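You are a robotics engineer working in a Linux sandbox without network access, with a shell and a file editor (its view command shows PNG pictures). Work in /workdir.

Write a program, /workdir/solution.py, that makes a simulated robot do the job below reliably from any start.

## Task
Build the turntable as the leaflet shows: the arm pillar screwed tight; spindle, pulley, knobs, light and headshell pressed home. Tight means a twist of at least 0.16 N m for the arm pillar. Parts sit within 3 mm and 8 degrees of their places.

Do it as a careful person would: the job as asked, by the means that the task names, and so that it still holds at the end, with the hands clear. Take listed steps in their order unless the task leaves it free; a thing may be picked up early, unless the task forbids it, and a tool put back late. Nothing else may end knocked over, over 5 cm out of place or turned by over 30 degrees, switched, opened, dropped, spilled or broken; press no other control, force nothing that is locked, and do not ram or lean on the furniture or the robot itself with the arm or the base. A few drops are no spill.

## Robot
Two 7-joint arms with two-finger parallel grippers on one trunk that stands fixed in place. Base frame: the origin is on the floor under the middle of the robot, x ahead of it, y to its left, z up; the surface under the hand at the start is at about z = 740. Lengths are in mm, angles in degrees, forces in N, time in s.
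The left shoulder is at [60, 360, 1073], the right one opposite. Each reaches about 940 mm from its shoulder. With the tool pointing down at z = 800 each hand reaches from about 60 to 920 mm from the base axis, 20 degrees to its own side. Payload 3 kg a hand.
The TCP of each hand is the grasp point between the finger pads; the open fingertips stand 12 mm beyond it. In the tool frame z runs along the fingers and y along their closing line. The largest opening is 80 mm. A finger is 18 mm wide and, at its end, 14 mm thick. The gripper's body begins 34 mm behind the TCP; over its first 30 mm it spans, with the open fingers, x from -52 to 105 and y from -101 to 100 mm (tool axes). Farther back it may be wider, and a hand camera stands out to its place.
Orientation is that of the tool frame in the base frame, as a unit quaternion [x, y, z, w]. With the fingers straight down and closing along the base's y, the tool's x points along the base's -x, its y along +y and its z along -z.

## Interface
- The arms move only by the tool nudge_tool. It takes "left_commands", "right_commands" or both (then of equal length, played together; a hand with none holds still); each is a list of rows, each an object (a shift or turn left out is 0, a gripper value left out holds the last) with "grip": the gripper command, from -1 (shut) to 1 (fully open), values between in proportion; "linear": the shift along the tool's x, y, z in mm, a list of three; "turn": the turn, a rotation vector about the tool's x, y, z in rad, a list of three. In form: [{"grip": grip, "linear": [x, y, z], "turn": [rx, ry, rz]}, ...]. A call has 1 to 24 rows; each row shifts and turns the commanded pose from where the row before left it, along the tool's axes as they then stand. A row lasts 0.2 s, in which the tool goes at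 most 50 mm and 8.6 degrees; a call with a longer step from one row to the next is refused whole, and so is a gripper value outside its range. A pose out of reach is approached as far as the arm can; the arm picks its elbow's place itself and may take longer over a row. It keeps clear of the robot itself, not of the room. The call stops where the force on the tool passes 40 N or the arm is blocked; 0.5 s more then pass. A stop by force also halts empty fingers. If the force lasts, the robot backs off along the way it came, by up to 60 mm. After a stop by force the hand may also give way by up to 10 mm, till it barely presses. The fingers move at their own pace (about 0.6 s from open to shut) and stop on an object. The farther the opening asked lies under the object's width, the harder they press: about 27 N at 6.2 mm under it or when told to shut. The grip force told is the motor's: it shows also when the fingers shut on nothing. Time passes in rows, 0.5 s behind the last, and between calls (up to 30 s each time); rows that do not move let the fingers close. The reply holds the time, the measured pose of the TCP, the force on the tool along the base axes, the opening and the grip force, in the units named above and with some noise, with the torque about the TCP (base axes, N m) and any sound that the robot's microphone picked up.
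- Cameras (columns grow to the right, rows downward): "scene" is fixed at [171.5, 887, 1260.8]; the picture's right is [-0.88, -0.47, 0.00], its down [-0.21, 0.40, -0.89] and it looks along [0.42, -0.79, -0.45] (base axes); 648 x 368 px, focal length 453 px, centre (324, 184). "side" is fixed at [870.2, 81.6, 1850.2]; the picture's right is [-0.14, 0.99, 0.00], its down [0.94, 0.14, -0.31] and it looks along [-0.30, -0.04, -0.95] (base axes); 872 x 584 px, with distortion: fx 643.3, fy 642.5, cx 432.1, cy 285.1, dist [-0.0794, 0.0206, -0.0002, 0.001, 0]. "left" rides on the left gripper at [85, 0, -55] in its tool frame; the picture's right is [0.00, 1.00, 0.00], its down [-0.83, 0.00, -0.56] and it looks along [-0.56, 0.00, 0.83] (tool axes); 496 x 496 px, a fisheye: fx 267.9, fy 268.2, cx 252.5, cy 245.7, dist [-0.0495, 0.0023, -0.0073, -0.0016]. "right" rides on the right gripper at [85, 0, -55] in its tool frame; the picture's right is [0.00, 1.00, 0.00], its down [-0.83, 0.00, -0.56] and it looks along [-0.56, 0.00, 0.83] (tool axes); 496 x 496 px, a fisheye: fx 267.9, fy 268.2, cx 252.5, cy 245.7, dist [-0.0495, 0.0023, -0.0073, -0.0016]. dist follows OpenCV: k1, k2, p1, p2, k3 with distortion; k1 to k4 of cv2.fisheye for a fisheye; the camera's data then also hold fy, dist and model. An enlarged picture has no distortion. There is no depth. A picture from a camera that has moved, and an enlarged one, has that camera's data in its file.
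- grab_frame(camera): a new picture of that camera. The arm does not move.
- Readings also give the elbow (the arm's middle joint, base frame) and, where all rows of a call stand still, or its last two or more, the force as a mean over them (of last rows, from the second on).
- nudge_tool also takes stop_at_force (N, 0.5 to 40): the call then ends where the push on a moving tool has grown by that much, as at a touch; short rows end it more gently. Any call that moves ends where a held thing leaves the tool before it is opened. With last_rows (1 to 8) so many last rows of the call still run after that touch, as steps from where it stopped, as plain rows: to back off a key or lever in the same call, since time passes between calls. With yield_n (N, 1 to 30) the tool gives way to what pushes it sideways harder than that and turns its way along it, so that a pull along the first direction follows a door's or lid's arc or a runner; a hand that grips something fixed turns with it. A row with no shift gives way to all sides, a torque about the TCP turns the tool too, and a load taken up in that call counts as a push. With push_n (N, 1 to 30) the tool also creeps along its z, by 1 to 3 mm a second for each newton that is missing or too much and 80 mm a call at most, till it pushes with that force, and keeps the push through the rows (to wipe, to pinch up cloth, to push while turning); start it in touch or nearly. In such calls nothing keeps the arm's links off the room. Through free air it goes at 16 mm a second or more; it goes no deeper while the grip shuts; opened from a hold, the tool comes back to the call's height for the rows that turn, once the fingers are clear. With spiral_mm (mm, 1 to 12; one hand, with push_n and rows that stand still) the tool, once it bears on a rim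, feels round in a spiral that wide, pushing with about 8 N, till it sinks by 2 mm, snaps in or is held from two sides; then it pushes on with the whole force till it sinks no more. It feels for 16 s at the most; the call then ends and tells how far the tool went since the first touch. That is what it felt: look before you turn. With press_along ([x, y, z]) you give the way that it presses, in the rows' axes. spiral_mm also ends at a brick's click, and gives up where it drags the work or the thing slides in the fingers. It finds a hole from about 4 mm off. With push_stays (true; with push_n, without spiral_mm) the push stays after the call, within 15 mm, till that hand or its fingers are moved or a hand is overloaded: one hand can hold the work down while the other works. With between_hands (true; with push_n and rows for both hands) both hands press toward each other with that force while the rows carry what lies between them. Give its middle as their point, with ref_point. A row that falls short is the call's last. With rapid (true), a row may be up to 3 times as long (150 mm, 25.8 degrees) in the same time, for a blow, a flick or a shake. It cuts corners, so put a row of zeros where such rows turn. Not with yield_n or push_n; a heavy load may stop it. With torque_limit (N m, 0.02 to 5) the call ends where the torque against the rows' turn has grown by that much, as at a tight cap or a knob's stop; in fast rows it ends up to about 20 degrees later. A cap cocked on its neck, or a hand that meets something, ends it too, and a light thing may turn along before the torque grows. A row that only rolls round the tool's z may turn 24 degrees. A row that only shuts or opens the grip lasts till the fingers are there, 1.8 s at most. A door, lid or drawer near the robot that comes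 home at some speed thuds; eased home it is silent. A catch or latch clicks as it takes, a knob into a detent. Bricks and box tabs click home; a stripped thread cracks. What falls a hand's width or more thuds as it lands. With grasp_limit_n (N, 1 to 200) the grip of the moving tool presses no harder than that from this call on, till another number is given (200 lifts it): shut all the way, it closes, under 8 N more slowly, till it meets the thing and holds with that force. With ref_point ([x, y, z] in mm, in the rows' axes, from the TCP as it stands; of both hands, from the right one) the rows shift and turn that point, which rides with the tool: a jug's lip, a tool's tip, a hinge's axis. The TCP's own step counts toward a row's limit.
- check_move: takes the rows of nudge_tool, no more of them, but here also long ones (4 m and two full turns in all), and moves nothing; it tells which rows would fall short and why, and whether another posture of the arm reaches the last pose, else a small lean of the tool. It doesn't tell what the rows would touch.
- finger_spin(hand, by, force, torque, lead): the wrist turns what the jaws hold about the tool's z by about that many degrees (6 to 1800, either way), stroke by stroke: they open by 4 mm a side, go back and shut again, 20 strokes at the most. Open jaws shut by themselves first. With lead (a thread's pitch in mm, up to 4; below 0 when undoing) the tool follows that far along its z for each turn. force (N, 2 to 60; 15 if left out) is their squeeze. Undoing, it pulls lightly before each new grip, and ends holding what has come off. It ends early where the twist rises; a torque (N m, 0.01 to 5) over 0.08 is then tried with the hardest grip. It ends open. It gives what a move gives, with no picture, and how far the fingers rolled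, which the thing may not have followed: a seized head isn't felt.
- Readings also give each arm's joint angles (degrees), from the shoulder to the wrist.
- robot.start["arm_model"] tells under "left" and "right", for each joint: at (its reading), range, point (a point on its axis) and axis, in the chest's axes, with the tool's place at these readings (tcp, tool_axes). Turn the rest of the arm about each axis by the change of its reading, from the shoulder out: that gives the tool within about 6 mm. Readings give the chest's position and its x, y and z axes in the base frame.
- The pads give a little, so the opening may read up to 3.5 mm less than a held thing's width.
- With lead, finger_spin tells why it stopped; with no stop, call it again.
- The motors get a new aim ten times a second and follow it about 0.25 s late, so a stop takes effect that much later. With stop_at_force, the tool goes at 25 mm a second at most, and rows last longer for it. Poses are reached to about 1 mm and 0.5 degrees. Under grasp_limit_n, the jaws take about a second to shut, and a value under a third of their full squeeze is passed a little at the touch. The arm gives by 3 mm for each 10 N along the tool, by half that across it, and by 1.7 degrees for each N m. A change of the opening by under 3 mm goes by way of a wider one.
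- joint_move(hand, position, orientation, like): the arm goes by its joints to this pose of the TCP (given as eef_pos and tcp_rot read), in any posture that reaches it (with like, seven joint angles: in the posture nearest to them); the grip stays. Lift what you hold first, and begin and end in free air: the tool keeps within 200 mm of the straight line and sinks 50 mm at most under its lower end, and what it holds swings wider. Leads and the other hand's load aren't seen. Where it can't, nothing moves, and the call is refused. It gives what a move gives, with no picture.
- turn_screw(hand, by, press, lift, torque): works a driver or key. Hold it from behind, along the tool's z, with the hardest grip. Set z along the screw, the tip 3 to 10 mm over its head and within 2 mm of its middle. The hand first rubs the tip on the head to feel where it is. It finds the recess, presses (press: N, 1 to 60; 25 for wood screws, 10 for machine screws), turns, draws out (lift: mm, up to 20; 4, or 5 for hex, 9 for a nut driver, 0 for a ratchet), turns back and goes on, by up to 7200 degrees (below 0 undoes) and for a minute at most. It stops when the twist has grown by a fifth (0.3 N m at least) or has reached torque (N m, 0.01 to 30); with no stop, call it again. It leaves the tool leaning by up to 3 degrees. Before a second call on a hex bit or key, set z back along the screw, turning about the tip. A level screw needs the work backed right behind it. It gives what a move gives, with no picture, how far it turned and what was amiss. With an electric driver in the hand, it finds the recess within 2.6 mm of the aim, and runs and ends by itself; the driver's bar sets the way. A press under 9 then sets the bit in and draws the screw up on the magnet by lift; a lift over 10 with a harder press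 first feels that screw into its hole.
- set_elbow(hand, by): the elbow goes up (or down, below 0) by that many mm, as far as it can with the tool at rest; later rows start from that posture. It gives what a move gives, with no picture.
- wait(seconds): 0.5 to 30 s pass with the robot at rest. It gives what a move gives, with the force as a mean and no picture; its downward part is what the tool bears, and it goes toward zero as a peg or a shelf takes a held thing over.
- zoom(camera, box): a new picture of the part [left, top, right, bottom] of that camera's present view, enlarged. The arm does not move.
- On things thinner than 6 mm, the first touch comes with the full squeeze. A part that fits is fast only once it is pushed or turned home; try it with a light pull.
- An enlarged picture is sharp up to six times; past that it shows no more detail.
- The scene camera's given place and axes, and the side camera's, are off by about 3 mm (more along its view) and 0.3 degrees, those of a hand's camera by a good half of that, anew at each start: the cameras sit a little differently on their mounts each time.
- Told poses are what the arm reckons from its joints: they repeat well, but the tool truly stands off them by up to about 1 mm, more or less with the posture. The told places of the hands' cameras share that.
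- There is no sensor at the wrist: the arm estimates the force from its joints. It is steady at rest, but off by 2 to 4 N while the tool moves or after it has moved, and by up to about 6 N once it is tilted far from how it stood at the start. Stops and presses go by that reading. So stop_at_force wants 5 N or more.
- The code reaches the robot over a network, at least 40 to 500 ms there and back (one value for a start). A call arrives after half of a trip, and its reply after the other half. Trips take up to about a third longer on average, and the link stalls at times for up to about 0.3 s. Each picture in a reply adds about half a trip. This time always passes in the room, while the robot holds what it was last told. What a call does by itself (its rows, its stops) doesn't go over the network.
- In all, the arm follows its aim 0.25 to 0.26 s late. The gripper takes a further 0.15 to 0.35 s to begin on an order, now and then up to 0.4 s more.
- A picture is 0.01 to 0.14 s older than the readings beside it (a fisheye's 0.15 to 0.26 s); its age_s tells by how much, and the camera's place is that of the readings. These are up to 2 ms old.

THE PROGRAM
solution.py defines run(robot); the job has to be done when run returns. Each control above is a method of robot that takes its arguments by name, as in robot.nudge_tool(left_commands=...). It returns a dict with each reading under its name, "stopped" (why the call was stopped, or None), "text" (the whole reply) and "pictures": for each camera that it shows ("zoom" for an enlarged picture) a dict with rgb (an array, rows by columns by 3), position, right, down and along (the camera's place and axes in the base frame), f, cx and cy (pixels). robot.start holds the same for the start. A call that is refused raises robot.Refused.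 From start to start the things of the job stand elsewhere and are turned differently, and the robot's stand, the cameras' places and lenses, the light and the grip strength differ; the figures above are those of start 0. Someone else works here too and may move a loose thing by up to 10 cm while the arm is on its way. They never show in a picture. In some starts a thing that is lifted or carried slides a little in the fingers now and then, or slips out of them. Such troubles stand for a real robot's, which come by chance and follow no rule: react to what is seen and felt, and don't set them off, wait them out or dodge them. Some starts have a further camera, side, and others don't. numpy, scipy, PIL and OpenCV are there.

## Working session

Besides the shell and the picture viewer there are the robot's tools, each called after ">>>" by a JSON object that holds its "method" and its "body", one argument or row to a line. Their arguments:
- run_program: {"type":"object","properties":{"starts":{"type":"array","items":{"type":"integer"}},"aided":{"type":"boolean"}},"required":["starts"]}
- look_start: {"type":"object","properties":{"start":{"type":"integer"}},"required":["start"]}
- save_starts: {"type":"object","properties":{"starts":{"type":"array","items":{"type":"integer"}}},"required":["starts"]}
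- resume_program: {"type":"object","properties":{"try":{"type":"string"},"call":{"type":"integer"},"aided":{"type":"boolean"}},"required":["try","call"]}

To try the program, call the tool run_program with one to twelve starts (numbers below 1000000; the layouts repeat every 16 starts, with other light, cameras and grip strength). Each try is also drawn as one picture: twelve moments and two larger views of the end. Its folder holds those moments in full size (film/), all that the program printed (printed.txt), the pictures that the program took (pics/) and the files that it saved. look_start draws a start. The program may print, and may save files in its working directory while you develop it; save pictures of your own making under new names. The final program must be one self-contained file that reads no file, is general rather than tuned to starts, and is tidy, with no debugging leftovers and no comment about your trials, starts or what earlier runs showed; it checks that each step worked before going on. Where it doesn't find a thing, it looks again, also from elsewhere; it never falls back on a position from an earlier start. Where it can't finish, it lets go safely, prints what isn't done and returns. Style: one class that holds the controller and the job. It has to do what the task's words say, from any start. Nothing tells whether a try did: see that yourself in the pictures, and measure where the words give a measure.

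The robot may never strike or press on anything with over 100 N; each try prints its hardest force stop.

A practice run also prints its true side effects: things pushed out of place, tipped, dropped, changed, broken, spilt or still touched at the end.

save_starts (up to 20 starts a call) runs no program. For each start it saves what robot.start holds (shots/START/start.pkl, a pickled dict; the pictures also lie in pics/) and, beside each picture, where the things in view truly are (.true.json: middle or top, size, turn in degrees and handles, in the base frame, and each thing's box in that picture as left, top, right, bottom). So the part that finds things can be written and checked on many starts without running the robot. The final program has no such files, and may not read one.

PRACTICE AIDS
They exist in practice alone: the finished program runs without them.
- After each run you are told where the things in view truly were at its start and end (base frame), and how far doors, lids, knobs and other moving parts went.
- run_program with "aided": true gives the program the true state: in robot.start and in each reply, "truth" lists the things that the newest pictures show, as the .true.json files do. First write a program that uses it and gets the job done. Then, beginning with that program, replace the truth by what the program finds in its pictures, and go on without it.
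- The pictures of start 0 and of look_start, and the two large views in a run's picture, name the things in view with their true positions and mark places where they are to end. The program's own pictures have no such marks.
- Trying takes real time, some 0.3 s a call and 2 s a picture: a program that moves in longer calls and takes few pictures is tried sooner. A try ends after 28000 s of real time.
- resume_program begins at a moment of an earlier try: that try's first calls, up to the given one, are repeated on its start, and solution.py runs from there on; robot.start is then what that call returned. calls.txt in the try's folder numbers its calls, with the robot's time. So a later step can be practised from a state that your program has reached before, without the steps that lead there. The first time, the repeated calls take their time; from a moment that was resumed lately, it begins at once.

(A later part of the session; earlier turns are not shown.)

View /tmp/m.png

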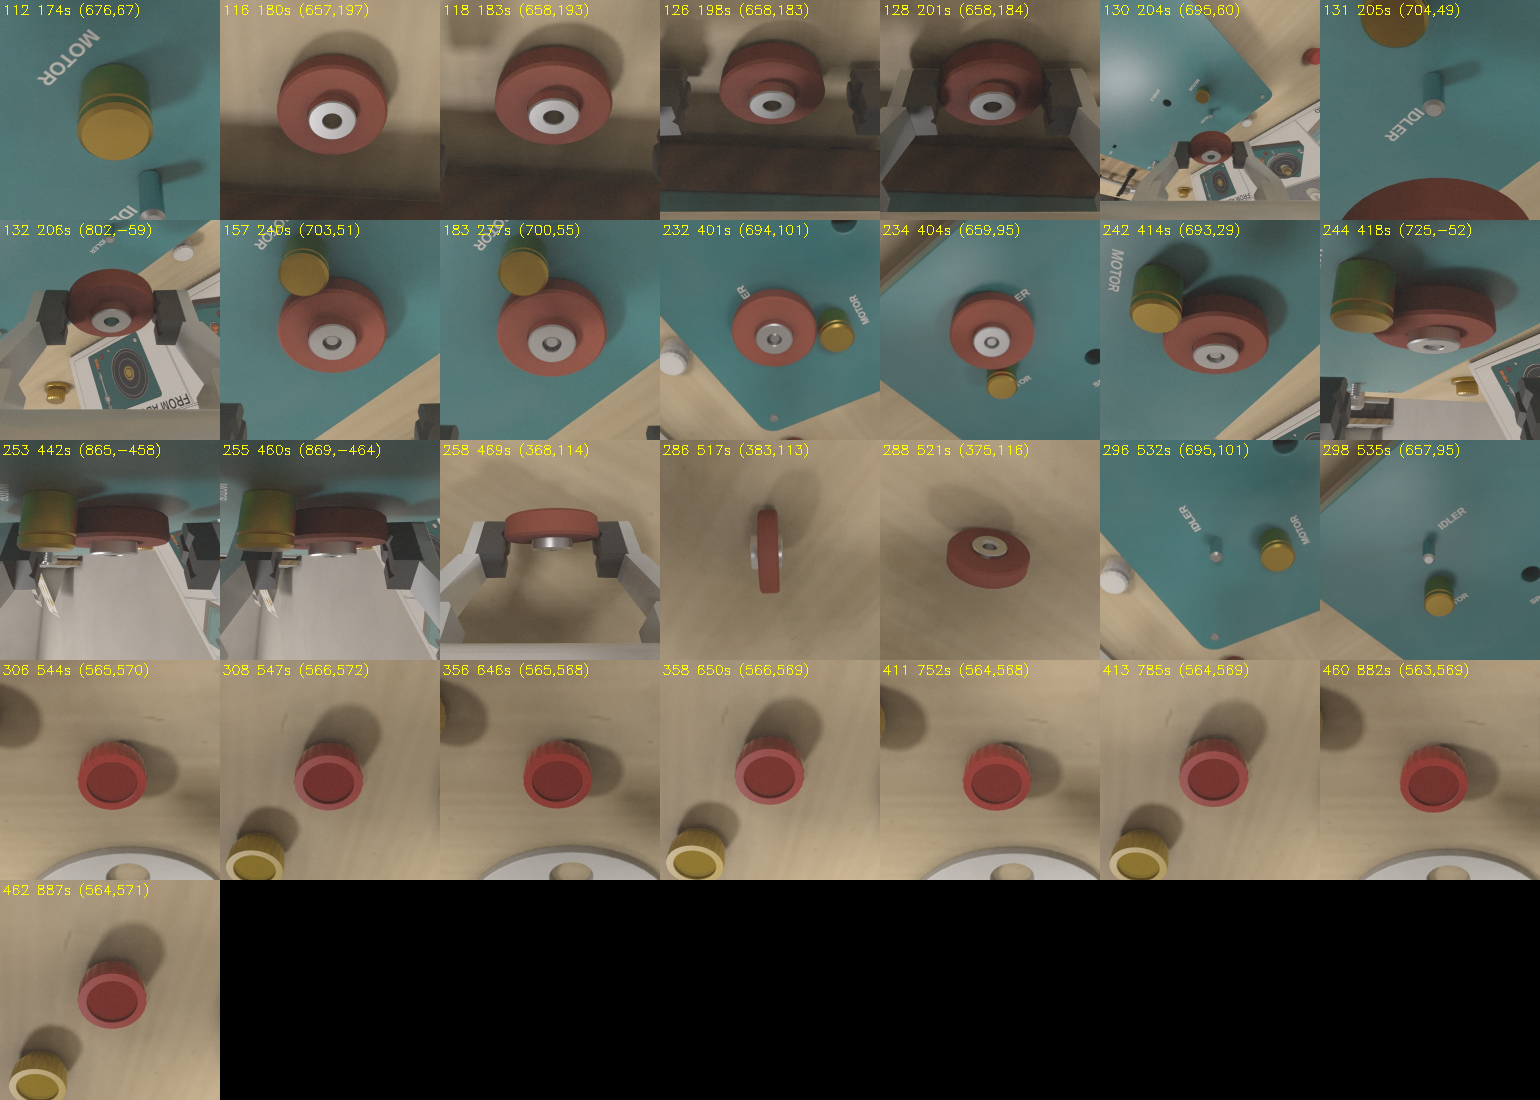

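```bash
cd /workdir && ls -d */ | head -80 && cat dev/p5_find.py
```

```text
dev/
dev_017/
dev_020/
dev_022/
dev_028/
dev_030/
pics/
runs/
shots/
start0/

    # ------------------------------------------------------------ finding things

    def scan(self, hand, point):
        """Two pictures of the table round a point, from above the leaflets."""
        for tilt in (-25, -15, 0, 10, 20):
            tool = hand_pose((0, 0, OVERHEAD + self.load(hand)[:, 2].max(initial=0)), 0, tilt)
            eye, along = apply(tool, CAMERA_AT), tool[:3, :3] @ CAMERA_ALONG
            tool[:2, 3] = point - (eye + along * (TABLE - eye[2]) / along[2])[:2]
            if self.stretch(hand, tool) < 690:
                break
        with contextlib.suppress(Setback):
            self.travel(hand, tool)
        return [self.look_past(hand, apply(self.tool(hand), CAMERA_AT + 350 * CAMERA_ALONG + (0, aside, 0)), 165)
                for aside in (-115, 115)]

    def survey(self):
        """Look over the whole table, each time from other standpoints, and find all that is not in a hand."""
        shift = np.array([(0, 0), (55, -45), (-50, 50)][self.surveys % 3])
        self.surveys += 1
        self.views = []
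        for hand, points in SURVEY.items():
            self.make_ready(hand)
            for point in points:
                self.views += self.scan(hand, point + shift)
        self.identify(self.views)

    def identify(self, views):
        """Find the large things in the pictures of a survey, and then the parts between them."""
        coarse = map_area(views, (200, -640), (1130, 1100), 2.5)
        across = np.median(edge_map(coarse, TABLE)[:64, 130:430, 0], axis=1)
        if across.min() < -0.5:
            self.table_front = coarse.corner[0] + coarse.step * across.argmin()
        before, self.place, self.leaflets = self.place, {}, []
        for score, where in self.sightings(coarse, "leaflet", TABLE, np.eye(4), range(-140, -40, 2), 30):
            beside = [apply(inv(other), where[:3, 3]) for other in self.leaflets]
            if score > 0.6 and not any(y > (-60 if abs(x) < 400 else 150) for x, y, _ in beside):
                self.leaflets.append(where)
        for name, shape, top in (("plinth", self.assembly(), PLINTH_HEIGHT), ("holder", HOLDER, HOLDER_HEIGHT)):
            guesses = candidates(coarse, SHAPES[name][:1], upright(0, 0, TABLE + top), range(0, 180, 2),
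                                 self.ground(coarse) == TABLE, 3)
            score, where = max((self.judge(views, name, shape, spun(guess, angle))
                                for guess in guesses for angle in (0, 180)), key=itemgetter(0), default=(0, None))
            if score > 0.3:
                self.place[name] = where
        if "plinth" not in self.place:
            raise Missing("the plinth is not to be seen")
        self.set_plinth(self.place["plinth"])
        fine, found = map_area(views, *TABLE_AREA), []
        for name, part in PARTS.items():
            if name not in self.fitted and not (self.held and self.held.name == name):
                if name in IN_HOLDER and "holder" in self.place:
                    found.append((*self.judge(views, name, part.shape, self.place["holder"] @ IN_HOLDER[name]), name))
                yaws = range(0, 360 // len(part.turns), 12) if part.turns else (0,)
                found += [(*sighting, name) for sighting in self.sightings(fine, name, TABLE, np.eye(4), yaws, 12)]
        self.doubtful = set(PARTS)
        for score, where, name in sorted(found, key=itemgetter(0), reverse=True):
            if score > 0.25 and name not in self.place and not self.taken(name, where):
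                self.place[name] = where
                self.last_known.setdefault(name, where[:3, 3])
                if score > 0.45:
                    self.doubtful.remove(name)
        for name in before.keys() & PARTS.keys() - self.place.keys():
            self.place[name] = before[name]
        self.table_points += [where[:2, 3] for where in self.place.values()]

    def ground(self, area):
        """The height of the open level face in each cell of a map; 0 where something stands."""
        things = [(apply(where, LEAFLET_STAND), 0) for where in self.leaflets]
        things += [(apply(where, CLOUDS[name]), where[2, 3] + LEVEL_FACES[name] if name in LEVEL_FACES else 0)
                   for name, where in self.place.items()]
        heights = np.full(area.size, TABLE)
        heights[area.corner[0] + area.step * np.arange(len(heights)) < self.table_front + 15] = 0
        for cloud, height in sorted(things, key=lambda thing: thing[0][:, 2].max()):
            cells = np.round((cloud[:, 1::-1] - area.corner[::-1]) / area.step).astype(np.int32)
            cv2.fillConvexPoly(heights, cv2.convexHull(cells), float(height))
        return heights

    def sightings(self, area, name, height, resting, yaws, count):
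        """Scored poses at which a thing may rest on the faces at a height."""
        shape = SHAPES[name]
        guesses = candidates(area, shape, shifted(resting, UP * height), yaws, self.ground(area) == height, count)
        found = sorted((self.judge(area.views, name, shape, g) for g in guesses), key=itemgetter(0), reverse=True)
        if name in PARTS and len(yaws) > 1:
            found += [self.judge(area.views, name, shape, swung(where, bounds(name, where)[0], turn("z", angle)))
                      for _, where in found[:2] for angle in (-4, 4, 90, 180, 270)]
        return found

    def seek(self, name, views, low, high, count):
        """Scored poses at which a part may be between two corners, however and on whatever it has come to rest."""
        part, plinth, radius = PARTS[name], self.place["plinth"], bounds(name, np.eye(4))[1]
        guesses = [plinth @ shifted(part.seat, -out * part.way) for out in np.arange(0, min(part.entry, 16), 2)]
        if name in IN_HOLDER and "holder" in self.place:
            guesses.append(self.place["holder"] @ IN_HOLDER[name])
        found = [self.judge(views, name, part.shape, guess) for guess in guesses
                 if ((low < guess[:2, 3]) & (guess[:2, 3] < high)).all()]
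        coarse = map_area(views, low, high, 5)
        heights = self.ground(coarse)
        for height in np.unique(heights[heights > 0]):
            spots = coarse.corner + coarse.step * np.argwhere(heights == height)
            area = map_area(views, spots.min(0) - radius - 5, spots.max(0) + radius + 5)
            for resting in resting_poses(name):
                yaws = np.arange(0, 360, min(300 / radius, 12)) if part.turns or lying(resting) else (0,)
                found += [(score * (0.92 if toppled(resting) else 1), where)
                          for score, where in self.sightings(area, name, height, resting, yaws, count)]
        return sorted((s for s in found if not self.taken(name, s[1])), key=itemgetter(0), reverse=True)

    def inspect(self, name, point):
        """Look closely at a spot from two sides; returns how well a part is seen there, and its pose."""
        radius, views = bounds(name, np.eye(4))[1], []
        hand, standpoints = self.standpoints(point, 125 + 1.5 * radius)
        self.make_ready(hand)
        self.grip(hand, 80)
        for tool in standpoints:
            self.travel(hand, tool)
            views.append(self.look(hand, point, radius + 22))
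        found = self.seek(name, views, point[:2] - 15, point[:2] + 15, 3) or [(0.0, None)]
        if 0.13 < found[0][0] < CERTAIN:
            standing = [where for _, where in found if not toppled(where)]
            found += [self.perched(name, views, where) for where in standing[:1]]
            if np.ptp(CLOUDS[name][:, 2]) > 50:
                found += self.propped(name, views, next((w for _, w in found if lying(w)), found[0][1]))
        return max(found, key=itemgetter(0))

    def judge_leaning(self, name, views, guess):
        """The score and pose of a part near a guess that rests on no level face; 0 where there is no room for it."""
        score, where = self.judge(views, name, SHAPES[name], guess, resting=False)
        cloud = apply(where, CLOUDS[name])
        room = cloud[:, 2].min() > TABLE - 3 and all(inside(s, cloud, 2.0).mean() < 0.1 for s in self.solids(name))
        return 0.75 * score * room, where

    def perched(self, name, views, guess):
        """The score and pose of an upright part near a guess that is caught on an edge."""
        where = search(views, SHAPES[name], [guess], 7, 1, range(9), screens=self.solids(name))
        return self.judge_leaning(name, views, where)

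    def propped(self, name, views, guess):
        """Scored poses of a long part along the line of a guess, with one end raised on something."""
        middle, screens, found = bounds(name, guess)[0], self.solids(name), []
        heading = math.degrees(math.atan2(guess[1, 2], guess[0, 2]))
        for end, roll, lean in itertools.product((0, 180), (0, 90) if PARTS[name].turns else (0,), range(40, 141, 20)):
            where = pose(middle, turn("z", heading + end) @ turn("y", lean) @ turn("z", roll))
            where = shifted(where, middle - bounds(name, where)[0])
            for step, reach, swing in ((3, 27, 7), (1, 3, 3)):
                guesses = [swung(where, bounds(name, where)[0], turn("zyz", (-heading, dip, heading + yaw)))
                           for yaw, dip in itertools.product((-swing, 0, swing), repeat=2)]
                where = search(views, SHAPES[name], guesses, reach, step, step * np.arange(-4, 5), 3, screens)
            found.append(self.judge_leaning(name, views, where))
        return found

    def likely_spots(self, name):
        """Where to look for a part: where it is believed to be, then where the last survey shows its like."""
        if name in self.place:
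            yield bounds(name, self.place.pop(name))[0]
        near = self.last_known.get(name, self.place["plinth"][:3, 3])
        for reach, count in ((220, 3), (1500, 4)):
            corners = np.clip([near[:2] - reach, near[:2] + reach], *TABLE_AREA)
            found = [(score / math.hypot(1, norm(where[:3, 3] - near) / 150), bounds(name, where)[0])
                     for score, where in self.seek(name, self.views, *corners, 10) if score > 0.1]
            spots = []
            for _, spot in sorted(found, key=itemgetter(0), reverse=True):
                if all(norm(spot - other) > 20 for other in spots):
                    spots.append(spot)
            yield from spots[:count]

    def locate(self, name):
        """Make sure where and how a part lies, by close looks at the likeliest spots."""
        best, seen = (0.0, None), []
        for spot in self.likely_spots(name):
            if all(norm(spot - other) > 15 for other in seen):
                seen.append(spot)
                with contextlib.suppress(Setback):
                    best = max(best, self.inspect(name, spot), key=itemgetter(0))
            if best[0] > CERTAIN:
                break
        if best[0] < LIKELY:
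            raise Missing(f"the {name} is not to be seen")
        self.place[name], self.last_known[name] = best[1], best[1][:3, 3]
        self.doubtful.remove(name)

    def judge(self, views, name, shape, guess, resting=True):
        """Fit a thing near a guess; returns how well its outline and colour agree with the pictures, and its pose."""
        middle, radius = bounds(name, guess)
        if radius < 70:
            views, spacing, window = best_views(views, middle, radius, 3), 1.5, 1.5
        else:
            marks = apply(guess, CLOUDS[name][::20])
            views, spacing, window = [v for v in views if in_picture(v, project(v, marks)).mean() > 0.15], 5, 3
        if not views:
            return 0.0, guess
        screens = [solid for where in self.leaflets for solid in moved(LEAFLET_BOARD, where)]
        screens += self.solids(name) if name in PARTS else []
        turning = 0.01 if name in PARTS and not PARTS[name].turns and not lying(guess) else 5
        spread = (4, 4, 0.3, 0.1, 0.1, turning) if resting else (4, 4, 4, 5, 5, 5)
        where, share = refine(views, shape, guess, spread, window=window, spacing=spacing, screens=screens)
        if resting:
            where[2, 3] = np.clip(where[2, 3], guess[2, 3] - 0.7, guess[2, 3] + 0.7)
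        if name == "arm rest":
            share /= ARM_REST_EDGES
        if name in HOLLOW and lean_of(where) > 160:
            share *= 0.5 + refine(views, shape[-1:], where, [0.1] * 6, screens=screens)[1]
        seen = colour_of(views, where, CLOUDS[name], screens + moved(shape[len(SHAPES[name]):], where))
        colours = np.linspace(COLOURS[name], WHITE if name == "headshell" and toppled(where) else COLOURS[name], 5)
        if norm(views[0].eye - middle) < 240:
            colours = np.vstack([colours, colours - HAND_SHADOW])
        return share * math.exp(-0.5 * norm((seen - colours) / COLOUR_SPREAD, axis=1).min() ** 2), where

    def taken(self, name, where):
        """Whether a part at a pose would lie within another one."""
        if self.near_seat(name, where) and not toppled(where):
            return False
        cloud = apply(where, CLOUDS[name])
        return any(inside(solid, cloud, 1.0).any() for solid in self.solids("plinth", "holder")) or any(
            norm(bounds(other, at)[0] - bounds(name, where)[0]) < 14 for other, at in self.place.items())

    # ------------------------------------------------------------ measuring

    def measure_part(self, name, views, reach):
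        """Fit a loose part near where it is believed to be; it may lean on something."""
        part, where, screens = PARTS[name], self.place[name], self.solids(name)
        turning = part.turns or lying(where)
        guesses = [spun(where, angle) for angle in ((0, -3, 3, -6, 6) if turning else (0,))]
        start = search(views, part.shape, guesses, reach, max(0.5, reach / 12), screens=screens)
        (where, share), (leaning, leaning_share) = (
            refine(views, part.shape, start, (3, 3, rise, lean, lean, 3 if turning else 0.01),
                   screens=screens, spacing=part.spacing) for rise, lean in ((0.15, 0.2), (2, 4)))
        if max(share, leaning_share) < 0.25:
            raise Missing(f"the {name} is not where it was")
        self.place[name] = leaning if leaning_share > share + 0.12 else where

    def measure_held(self, spread, slid=0):
        """Fit the held part in the hand; it may have slid down by some millimetres and swung on the pads."""
        name, part = self.held.name, PARTS[self.held.name]
        view = self.look_at(self.held.hand, name, self.in_hand(), 6 + slid / 2)
        where = view.tool @ self.held.pose
        guesses = [view.tool @ pose((0, 0, 0), turn("y", angle)) @ self.held.pose
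                   for angle in sorted(range(-slid, slid + 1, 2), key=abs)]
        start = search([view], part.shape, guesses, 0 if slid else 2, 0.5, np.arange(-slid, 0.1 + slid / 4, 0.5))
        seen, _ = refine([view], part.shape, start, spread, prior=where, axes=view.tool[:3, :3], spacing=part.spacing)
        self.held.pose = inv(view.tool) @ seen

    def measure_plinth(self, hand):
        """Fit the plinth with all that is on it."""
        where, shape, screens = self.place["plinth"], self.assembly(), self.solids("plinth", *self.fitted)
        where = upright(*where[:2, 3], TABLE + PLINTH_HEIGHT, yaw_of(where))
        view = self.look_past(hand, apply(self.tool(hand), CAMERA_AT + 140 * CAMERA_ALONG), 105)
        start = search([view], shape, [spun(where, a) for a in (0, -1, 1)], 5, 0.6, spacing=4, screens=screens)
        seen, share = refine([view], shape, start, (3, 3, 0.05, 0.03, 0.03, 0.5), screens=screens, prior=where,
                             spacing=2.0, window=1.5)
        if share < 0.4:
            raise Missing("the plinth is not where it was")
        self.set_plinth(seen)

    def measure_mount(self, name, view, along=(0,)):
        """Shift the plinth so that what a part goes on matches a close picture. The tonearm may have swung."""
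        where, shape, screens = self.place["plinth"], self.assembly(), self.solids("plinth", *self.fitted)
        if PARTS[name].sideways:
            shape = moved(SHAPES["tonearm"], PARTS["tonearm"].seat)
            shifts = sorted(itertools.product(np.arange(-4, 4.1, 0.4), along, [0]), key=norm)
            where = search([view], shape, [where @ pose(shift) for shift in shifts], 0, 0.4, (0,), 0.6, screens)
        seen, _ = refine([view], shape, where, (0.6, 0.6, 0.05, 0.01, 0.01, 0.01), screens=screens, spacing=0.6,
                         window=0.8)
        self.set_plinth(seen)

    def measure_seated(self, hand, name, seat, aside=1):
        """How far a part is from its seat, along the plinth's axes; not a number where it is not seen there."""
        part, screens = PARTS[name], self.solids(name)
        view = self.look_at(hand, name, self.place["plinth"] @ seat, 26 if part.slides else 10)
        if part.slides:
            self.measure_mount(name, view, np.arange(-2, 2.1, 1))
        plinth = self.place["plinth"]
        guesses = [plinth @ shifted(seat, -out * part.way)
                   for out in np.arange(-7 if part.slides else -3, min(part.entry, 16) + 1, 1.0)]
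        start = search([view], part.shape, guesses, aside, 1, screens=screens)
        spread = np.r_[np.where(part.way, 3, 0.5), 0.5, 0.5, 1 if part.turns else 0.01]
        seen, share = refine([view], part.shape, start, spread, axes=plinth[:3, :3], screens=screens,
                             spacing=part.spacing)
        off = apply(inv(plinth) @ seen, part.grasp) - apply(seat, part.grasp)
        return off if share > 0.25 else off * math.nan
```

```bash
cd /workdir && cat dev/p7_job.py
```

```text
    # ------------------------------------------------------------ handling parts

    def pick(self, name, plan):
        """Measure a part from close by, grasp it and check the hold."""
        part, hand, grasp = PARTS[name], plan.hand, plan.grasp
        self.make_ready(hand)
        self.place[name] = plan.source
        self.grip(hand, grasp.opening)
        tips = apply(plan.source @ grasp.take, FINGERTIPS)
        top, views = apply(plan.source, part.cloud)[:, 2].max() - tips[:, 2].min(), []
        for rise, reach in ((top + 45, 7), (top + 8, 2)):
            above = shifted(self.place[name] @ grasp.take, UP * rise)
            if views:
                self.move(hand, above)
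            else:
                self.travel(hand, above)
            views.append(self.look_at(hand, name, self.place[name], reach + 3))
            self.measure_part(name, views, reach)
        goal = self.place[name] @ grasp.take
        self.settle(hand, shifted(goal, UP * rise))
        try:
            self.move(hand, goal, pace=6, stop_at_force=7)
        except Setback:
            raise Missing(f"the hand met something on its way down to the {name}") from None
        self.settle(hand, goal)
        self.measure_part(name, [self.look_at(hand, name, self.place[name], 6)], 2)
        self.grip(hand, 0)
        width = grasp.width if grasp.firm else np.clip(self.opening(hand), 7, grasp.width + 4)
        if not self.fills(hand, width):
            self.grip(hand, grasp.opening)
            raise Missing(f"the {name} is not in the hand")
        off = inv(self.tool(hand)) @ goal
        off[1, 3] = 0
        self.held = Data(name=name, hand=hand, pose=off @ inv(grasp.hold), width=width, tries=0,
                         opening=letting_go(name, grasp), source=self.place.pop(name))
        self.measure_held((1.0, 0.3, 0.1, 0.3, 0.5, 1.5 if part.turns else 0.01))

    def tool_for(self, where, offset=(0, 0, 0)):
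        """The pose of the hand that brings the held part to a pose, shifted by an offset."""
        return shifted(where, offset) @ inv(self.held.pose)

    def line_up(self, seat):
        """Bring the held part before its seat, given in the plinth's frame."""
        part, hand = PARTS[self.held.name], self.held.hand

        def before_seat(rise):
            return self.tool_for(self.place["plinth"] @ shifted(seat, -(part.entry + 5) * part.way), UP * rise)

        mouth = apply(self.place["plinth"], part.mouth)
        self.travel(hand, self.viewpoint(hand, before_seat(35), mouth))
        self.measure_plinth(hand)
        self.measure_mount(self.held.name, self.look_past(hand, mouth, 28))
        self.measure_held(SLIDING, 10)
        self.travel(hand, before_seat(35))
        self.move(hand, before_seat(0), pace=6, stop_at_force=7)
        self.settle(hand, before_seat(0))

    def advance(self, hand, home, way, limit, beyond, entry=0.0, rim_limit=math.inf):
        """Feel toward a pose in short steps until the push reaches a limit; returns how far off it is then."""
        self.slide(hand, 0 * way)
        at_rest = self.force(hand)
        for _ in range(60):
            off = home[:3, 3] - self.tool(hand)[:3, 3]
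            left, push = off @ way, (at_rest - self.force(hand)) @ way
            if push > min(limit, 5 if self.latched else rim_limit if left > 0.88 * entry else limit):
                break
            free = push < 3 and 7 < left < entry - 3
            steer = 0.3 * (off - left * way) * (push < 2 and left > entry - 1)
            if left < 0.5 - beyond or self.slide(hand, way * min(4.0 if free else 1.5, left + beyond) + steer):
                break
        if push > 2:
            self.slide(hand, -way * (push - 1) / STIFFNESS)
        return left

    def insert(self, seat):
        """Lower the held part home, feeling round for the opening where it bears on the rim."""
        name, hand, part = self.held.name, self.held.hand, PARTS[self.held.name]
        home, limit = self.tool_for(self.place["plinth"] @ seat), 15 if part.fit == "press" else 7
        left = self.advance(hand, home, -UP, limit, 5, part.entry)
        if left > (7.5 if part.fit == "screw" else 3) and not self.latched:
            self.nudge(hand, [{}, {}], push_n=8, spiral_mm=3.5, press_along=(-self.tool(hand)[2, :3]).tolist())
            left = self.advance(hand, home, -UP, limit, 5)
        if not self.latched and left > part.entry - 4:
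            self.slide(hand, UP * (part.entry + 5 - left))
            raise Setback(f"the {name} does not go in")

    def insert_sideways(self, seat):
        """Slide the held part home. The plinth gives way to a hard push, so back off from the rim and aim anew."""
        name, hand, part = self.held.name, self.held.hand, PARTS[self.held.name]
        plinth, snaps = self.place["plinth"], not part.slides
        way = plinth[:3, :3] @ part.way
        for aside, rise in ((0, 0), (0, -1.1), (0, 1.1), (1.1, 0), (-1.1, 0), (0, -2.2), (0, 2.2)):
            home = self.tool_for(plinth @ shifted(seat, (aside, 0, rise)))
            left = self.advance(hand, home, way, 10 if snaps else 7, 3.5 * snaps, part.entry, rim_limit=4.5)
            if self.latched or (left < 2 and not snaps):
                return
            self.slide(hand, -way * (part.entry + 6 - left))
            if left < 0.65 * part.entry:
                break
        raise Setback(f"the {name} does not go in")

    def screw_tight(self, hand):
        """Turn the pillar down its stud; returns whether the twist came to well over what is asked."""
        before, wrist, twist = self.tool(hand), self.state[hand + "_joint angles"][6], 0.0
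        for squeeze in (20, 40, 40, 40):
            reply = self.call("finger_spin", hand=hand, by=1800, force=squeeze, torque=TWIST, lead=1.25)
            stopped = reply["stopped"] or ""
            told = re.search(r"([\d.]+) N m", stopped)
            twist = TWIST if "torque asked for" in stopped else float(told.group(1)) if told else 0.0
            if twist >= 0.2:
                break
        wound = SIDES[hand] * (self.state[hand + "_joint angles"][6] - wrist)
        wound += wrap(hand_angles(self.tool(hand))[0] - hand_angles(before)[0] - wound)
        self.nudge(hand, [{"turn": [0, 0, math.radians(wound) / 24]}] * 24)
        return twist >= 0.2

    def release(self, where):
        """Let the held part go where it is and lift the hand clear; returns False for a pillar that is not tight."""
        held, self.held = self.held, None
        self.place[held.name], self.last_known[held.name] = where, where[:3, 3]
        tight = True
        if PARTS[held.name].fit == "screw" and self.near_seat(held.name, where):
            tight = self.screw_tight(held.hand)
        self.grip(held.hand, held.opening)
        above = shifted(self.tool(held.hand), CLEAR * UP)
        self.slide(held.hand, CLEAR * UP, pace=10)
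        if gap(self.tool(held.hand), above)[0] > 1.6:
            self.move(held.hand, above, pace=10)
        return tight

    def put_down(self, where):
        """Set the held part down, away from its seat."""
        hand = self.held.hand
        self.travel(hand, self.tool_for(where, UP * 30))
        self.measure_held(SLIDING, 10)
        self.move(hand, self.tool_for(where, UP * 16), pace=6, stop_at_force=7)
        self.advance(hand, self.tool_for(where), -UP, 4, 6)
        self.doubtful.add(self.held.name)
        self.release(where)

    def press_on(self, name, hand):
        """Press a part home from above with the shut fingertips."""
        top = self.place[name] @ pose((0, 0, PARTS[name].cloud[:, 2].max()))
        home = hand_pose(top[:3, 3] + UP * 9, hand_angles(self.tool(hand))[0])
        self.travel(hand, shifted(home, UP * (PARTS[name].entry + 8)))
        self.grip(hand, 0)
        self.advance(hand, home, -UP, 25, 6, PARTS[name].entry + 8)
        self.move(hand, shifted(self.tool(hand), CLEAR * UP), pace=10)
        self.grip(hand, PARTS[name].opening)

    def ease(self, hand, name, offset):
        """Come down on a fitted part again, pinch it and shift it by an offset in the plinth's frame."""
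        above, opening = self.tool(hand), PARTS[name].opening + 14
        self.grip(hand, opening)
        try:
            self.move(hand, shifted(above, -CLEAR * UP), pace=6, stop_at_force=7)
            self.grip(hand, 0)
            self.slide(hand, self.place["plinth"][:3, :3] @ offset, pace=1.5, stop_at_force=7)
        finally:
            self.grip(hand, opening)
            self.move(hand, above, pace=10)

    def sits(self, hand, name, seat):
        """Whether a part that was let go is home. Where it is nearly so, it is first pressed or eased the rest."""
        part = PARTS[name]

        def short():
            return -self.measure_seated(hand, name, seat) @ part.way

        out = short()
        if part.slides:
            for _ in range(2):
                if abs(out) > 1.2:
                    self.ease(hand, name, out * part.way)
                    out = short()
            return abs(out) < 2.5
        if not self.latched and (out > 2.5 or (part.fit == "press" and out <= 2.5)):
            self.press_on(name, hand)
            out = short()
        return out < 2.5 or (self.latched and not out > 6)

    def fit_held(self):
        """Fit the held part to the plinth and check that it sits."""
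        name, hand, seat = self.held.name, self.held.hand, self.held.seat
        if not self.near_seat(name, self.in_hand()):
            self.latched = False
            self.line_up(seat)
        (self.insert_sideways if PARTS[name].sideways else self.insert)(seat)
        if not self.release(self.place["plinth"] @ seat):
            raise Missing(f"the {name} does not get tight")
        if not self.sits(hand, name, seat):
            raise Missing(f"the {name} does not sit in its seat")
        self.fitted.append(name)

    def straighten_tonearm(self):
        """Bring the headshell back over its place where the work on the tonearm has swung it aside."""
        name, seat = "headshell", PARTS["headshell"].seat
        where = self.place["plinth"] @ seat
        plan = self.plan(name, where, [where], [grasp for grasp in grasps(name, 30) if grasp.opening > 40])
        if plan.cost == math.inf:
            return
        self.make_ready(plan.hand)
        self.grip(plan.hand, plan.grasp.opening)
        self.travel(plan.hand, shifted(where @ plan.grasp.hold, CLEAR * UP))
        for allowed in (1.5, 2.0, 2.0):
            self.measure_plinth(plan.hand)
            if not abs(self.measure_seated(plan.hand, name, seat, 7)[0]) > allowed:
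                return
            self.settle(plan.hand, shifted(self.place[name] @ plan.grasp.hold, CLEAR * UP))
            self.ease(plan.hand, name, np.zeros(3))

    # ------------------------------------------------------------ the job

    def install(self, name):
        """Do the next thing that brings a part nearer to its seat."""
        if self.held:
            self.held.tries += 1
            if self.held.tries > 3:
                self.put_down(self.resting_place())
            else:
                self.fit_held()
            return
        if name in self.doubtful:
            self.locate(name)
        plan, final = self.next_leg(name)
        if plan.cost == math.inf:
            raise Missing(f"there is no way to take the {name} to its seat")
        self.pick(name, plan)
        self.held.seat = inv(self.place["plinth"]) @ plan.target
        if not final:
            self.held.tries = math.inf
            self.put_down(plan.target)

    def persevere(self, name):
        """Work on a part till it is fitted; after a setback look again and try anew. Returns whether it worked."""
        setbacks, lost, self.latched = [], not self.surveys, False
        for _ in range(30):
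            try:
                if lost:
                    self.survey()
                    self.doubtful.update([name] if setbacks else [])
                    lost = False
                self.install(name)
            except Setback as setback:
                print(f"Setback: {setback}.")
                setbacks.append(str(setback))
                lost = lost or isinstance(setback, Missing)
                if len(setbacks) > 11 or setbacks.count(setbacks[-1]) > 4:
                    break
            if name in self.fitted:
                return True
        return False

    def build(self):
        """Fit the parts in the leaflet's order."""
        for hand in SIDES:
            self.calibrate(hand)
        if all(self.persevere(name) for name in PARTS):
            for _ in range(3):
                with contextlib.suppress(Setback):
                    self.straighten_tonearm()
                    break

    def finish(self):
        """Set down what is still held, take the hands clear and tell what is not done."""
        for last_try in (False, False, True):
            with contextlib.suppress(Setback):
                if self.held and last_try:
                    self.slide(self.held.hand, UP * (TABLE - self.in_hand()[2, 3]), stop_at_force=6)
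                    self.release(self.in_hand())
                elif self.held:
                    self.put_down(self.resting_place())
                for hand in SIDES:
                    self.park(hand)
        undone = [name for name in PARTS if name not in self.fitted]
        print("Not fitted: " + ", ".join(undone) + "." if undone else "The turntable is built.")

    def run(self):
        try:
            self.build()
        finally:
            self.finish()
```

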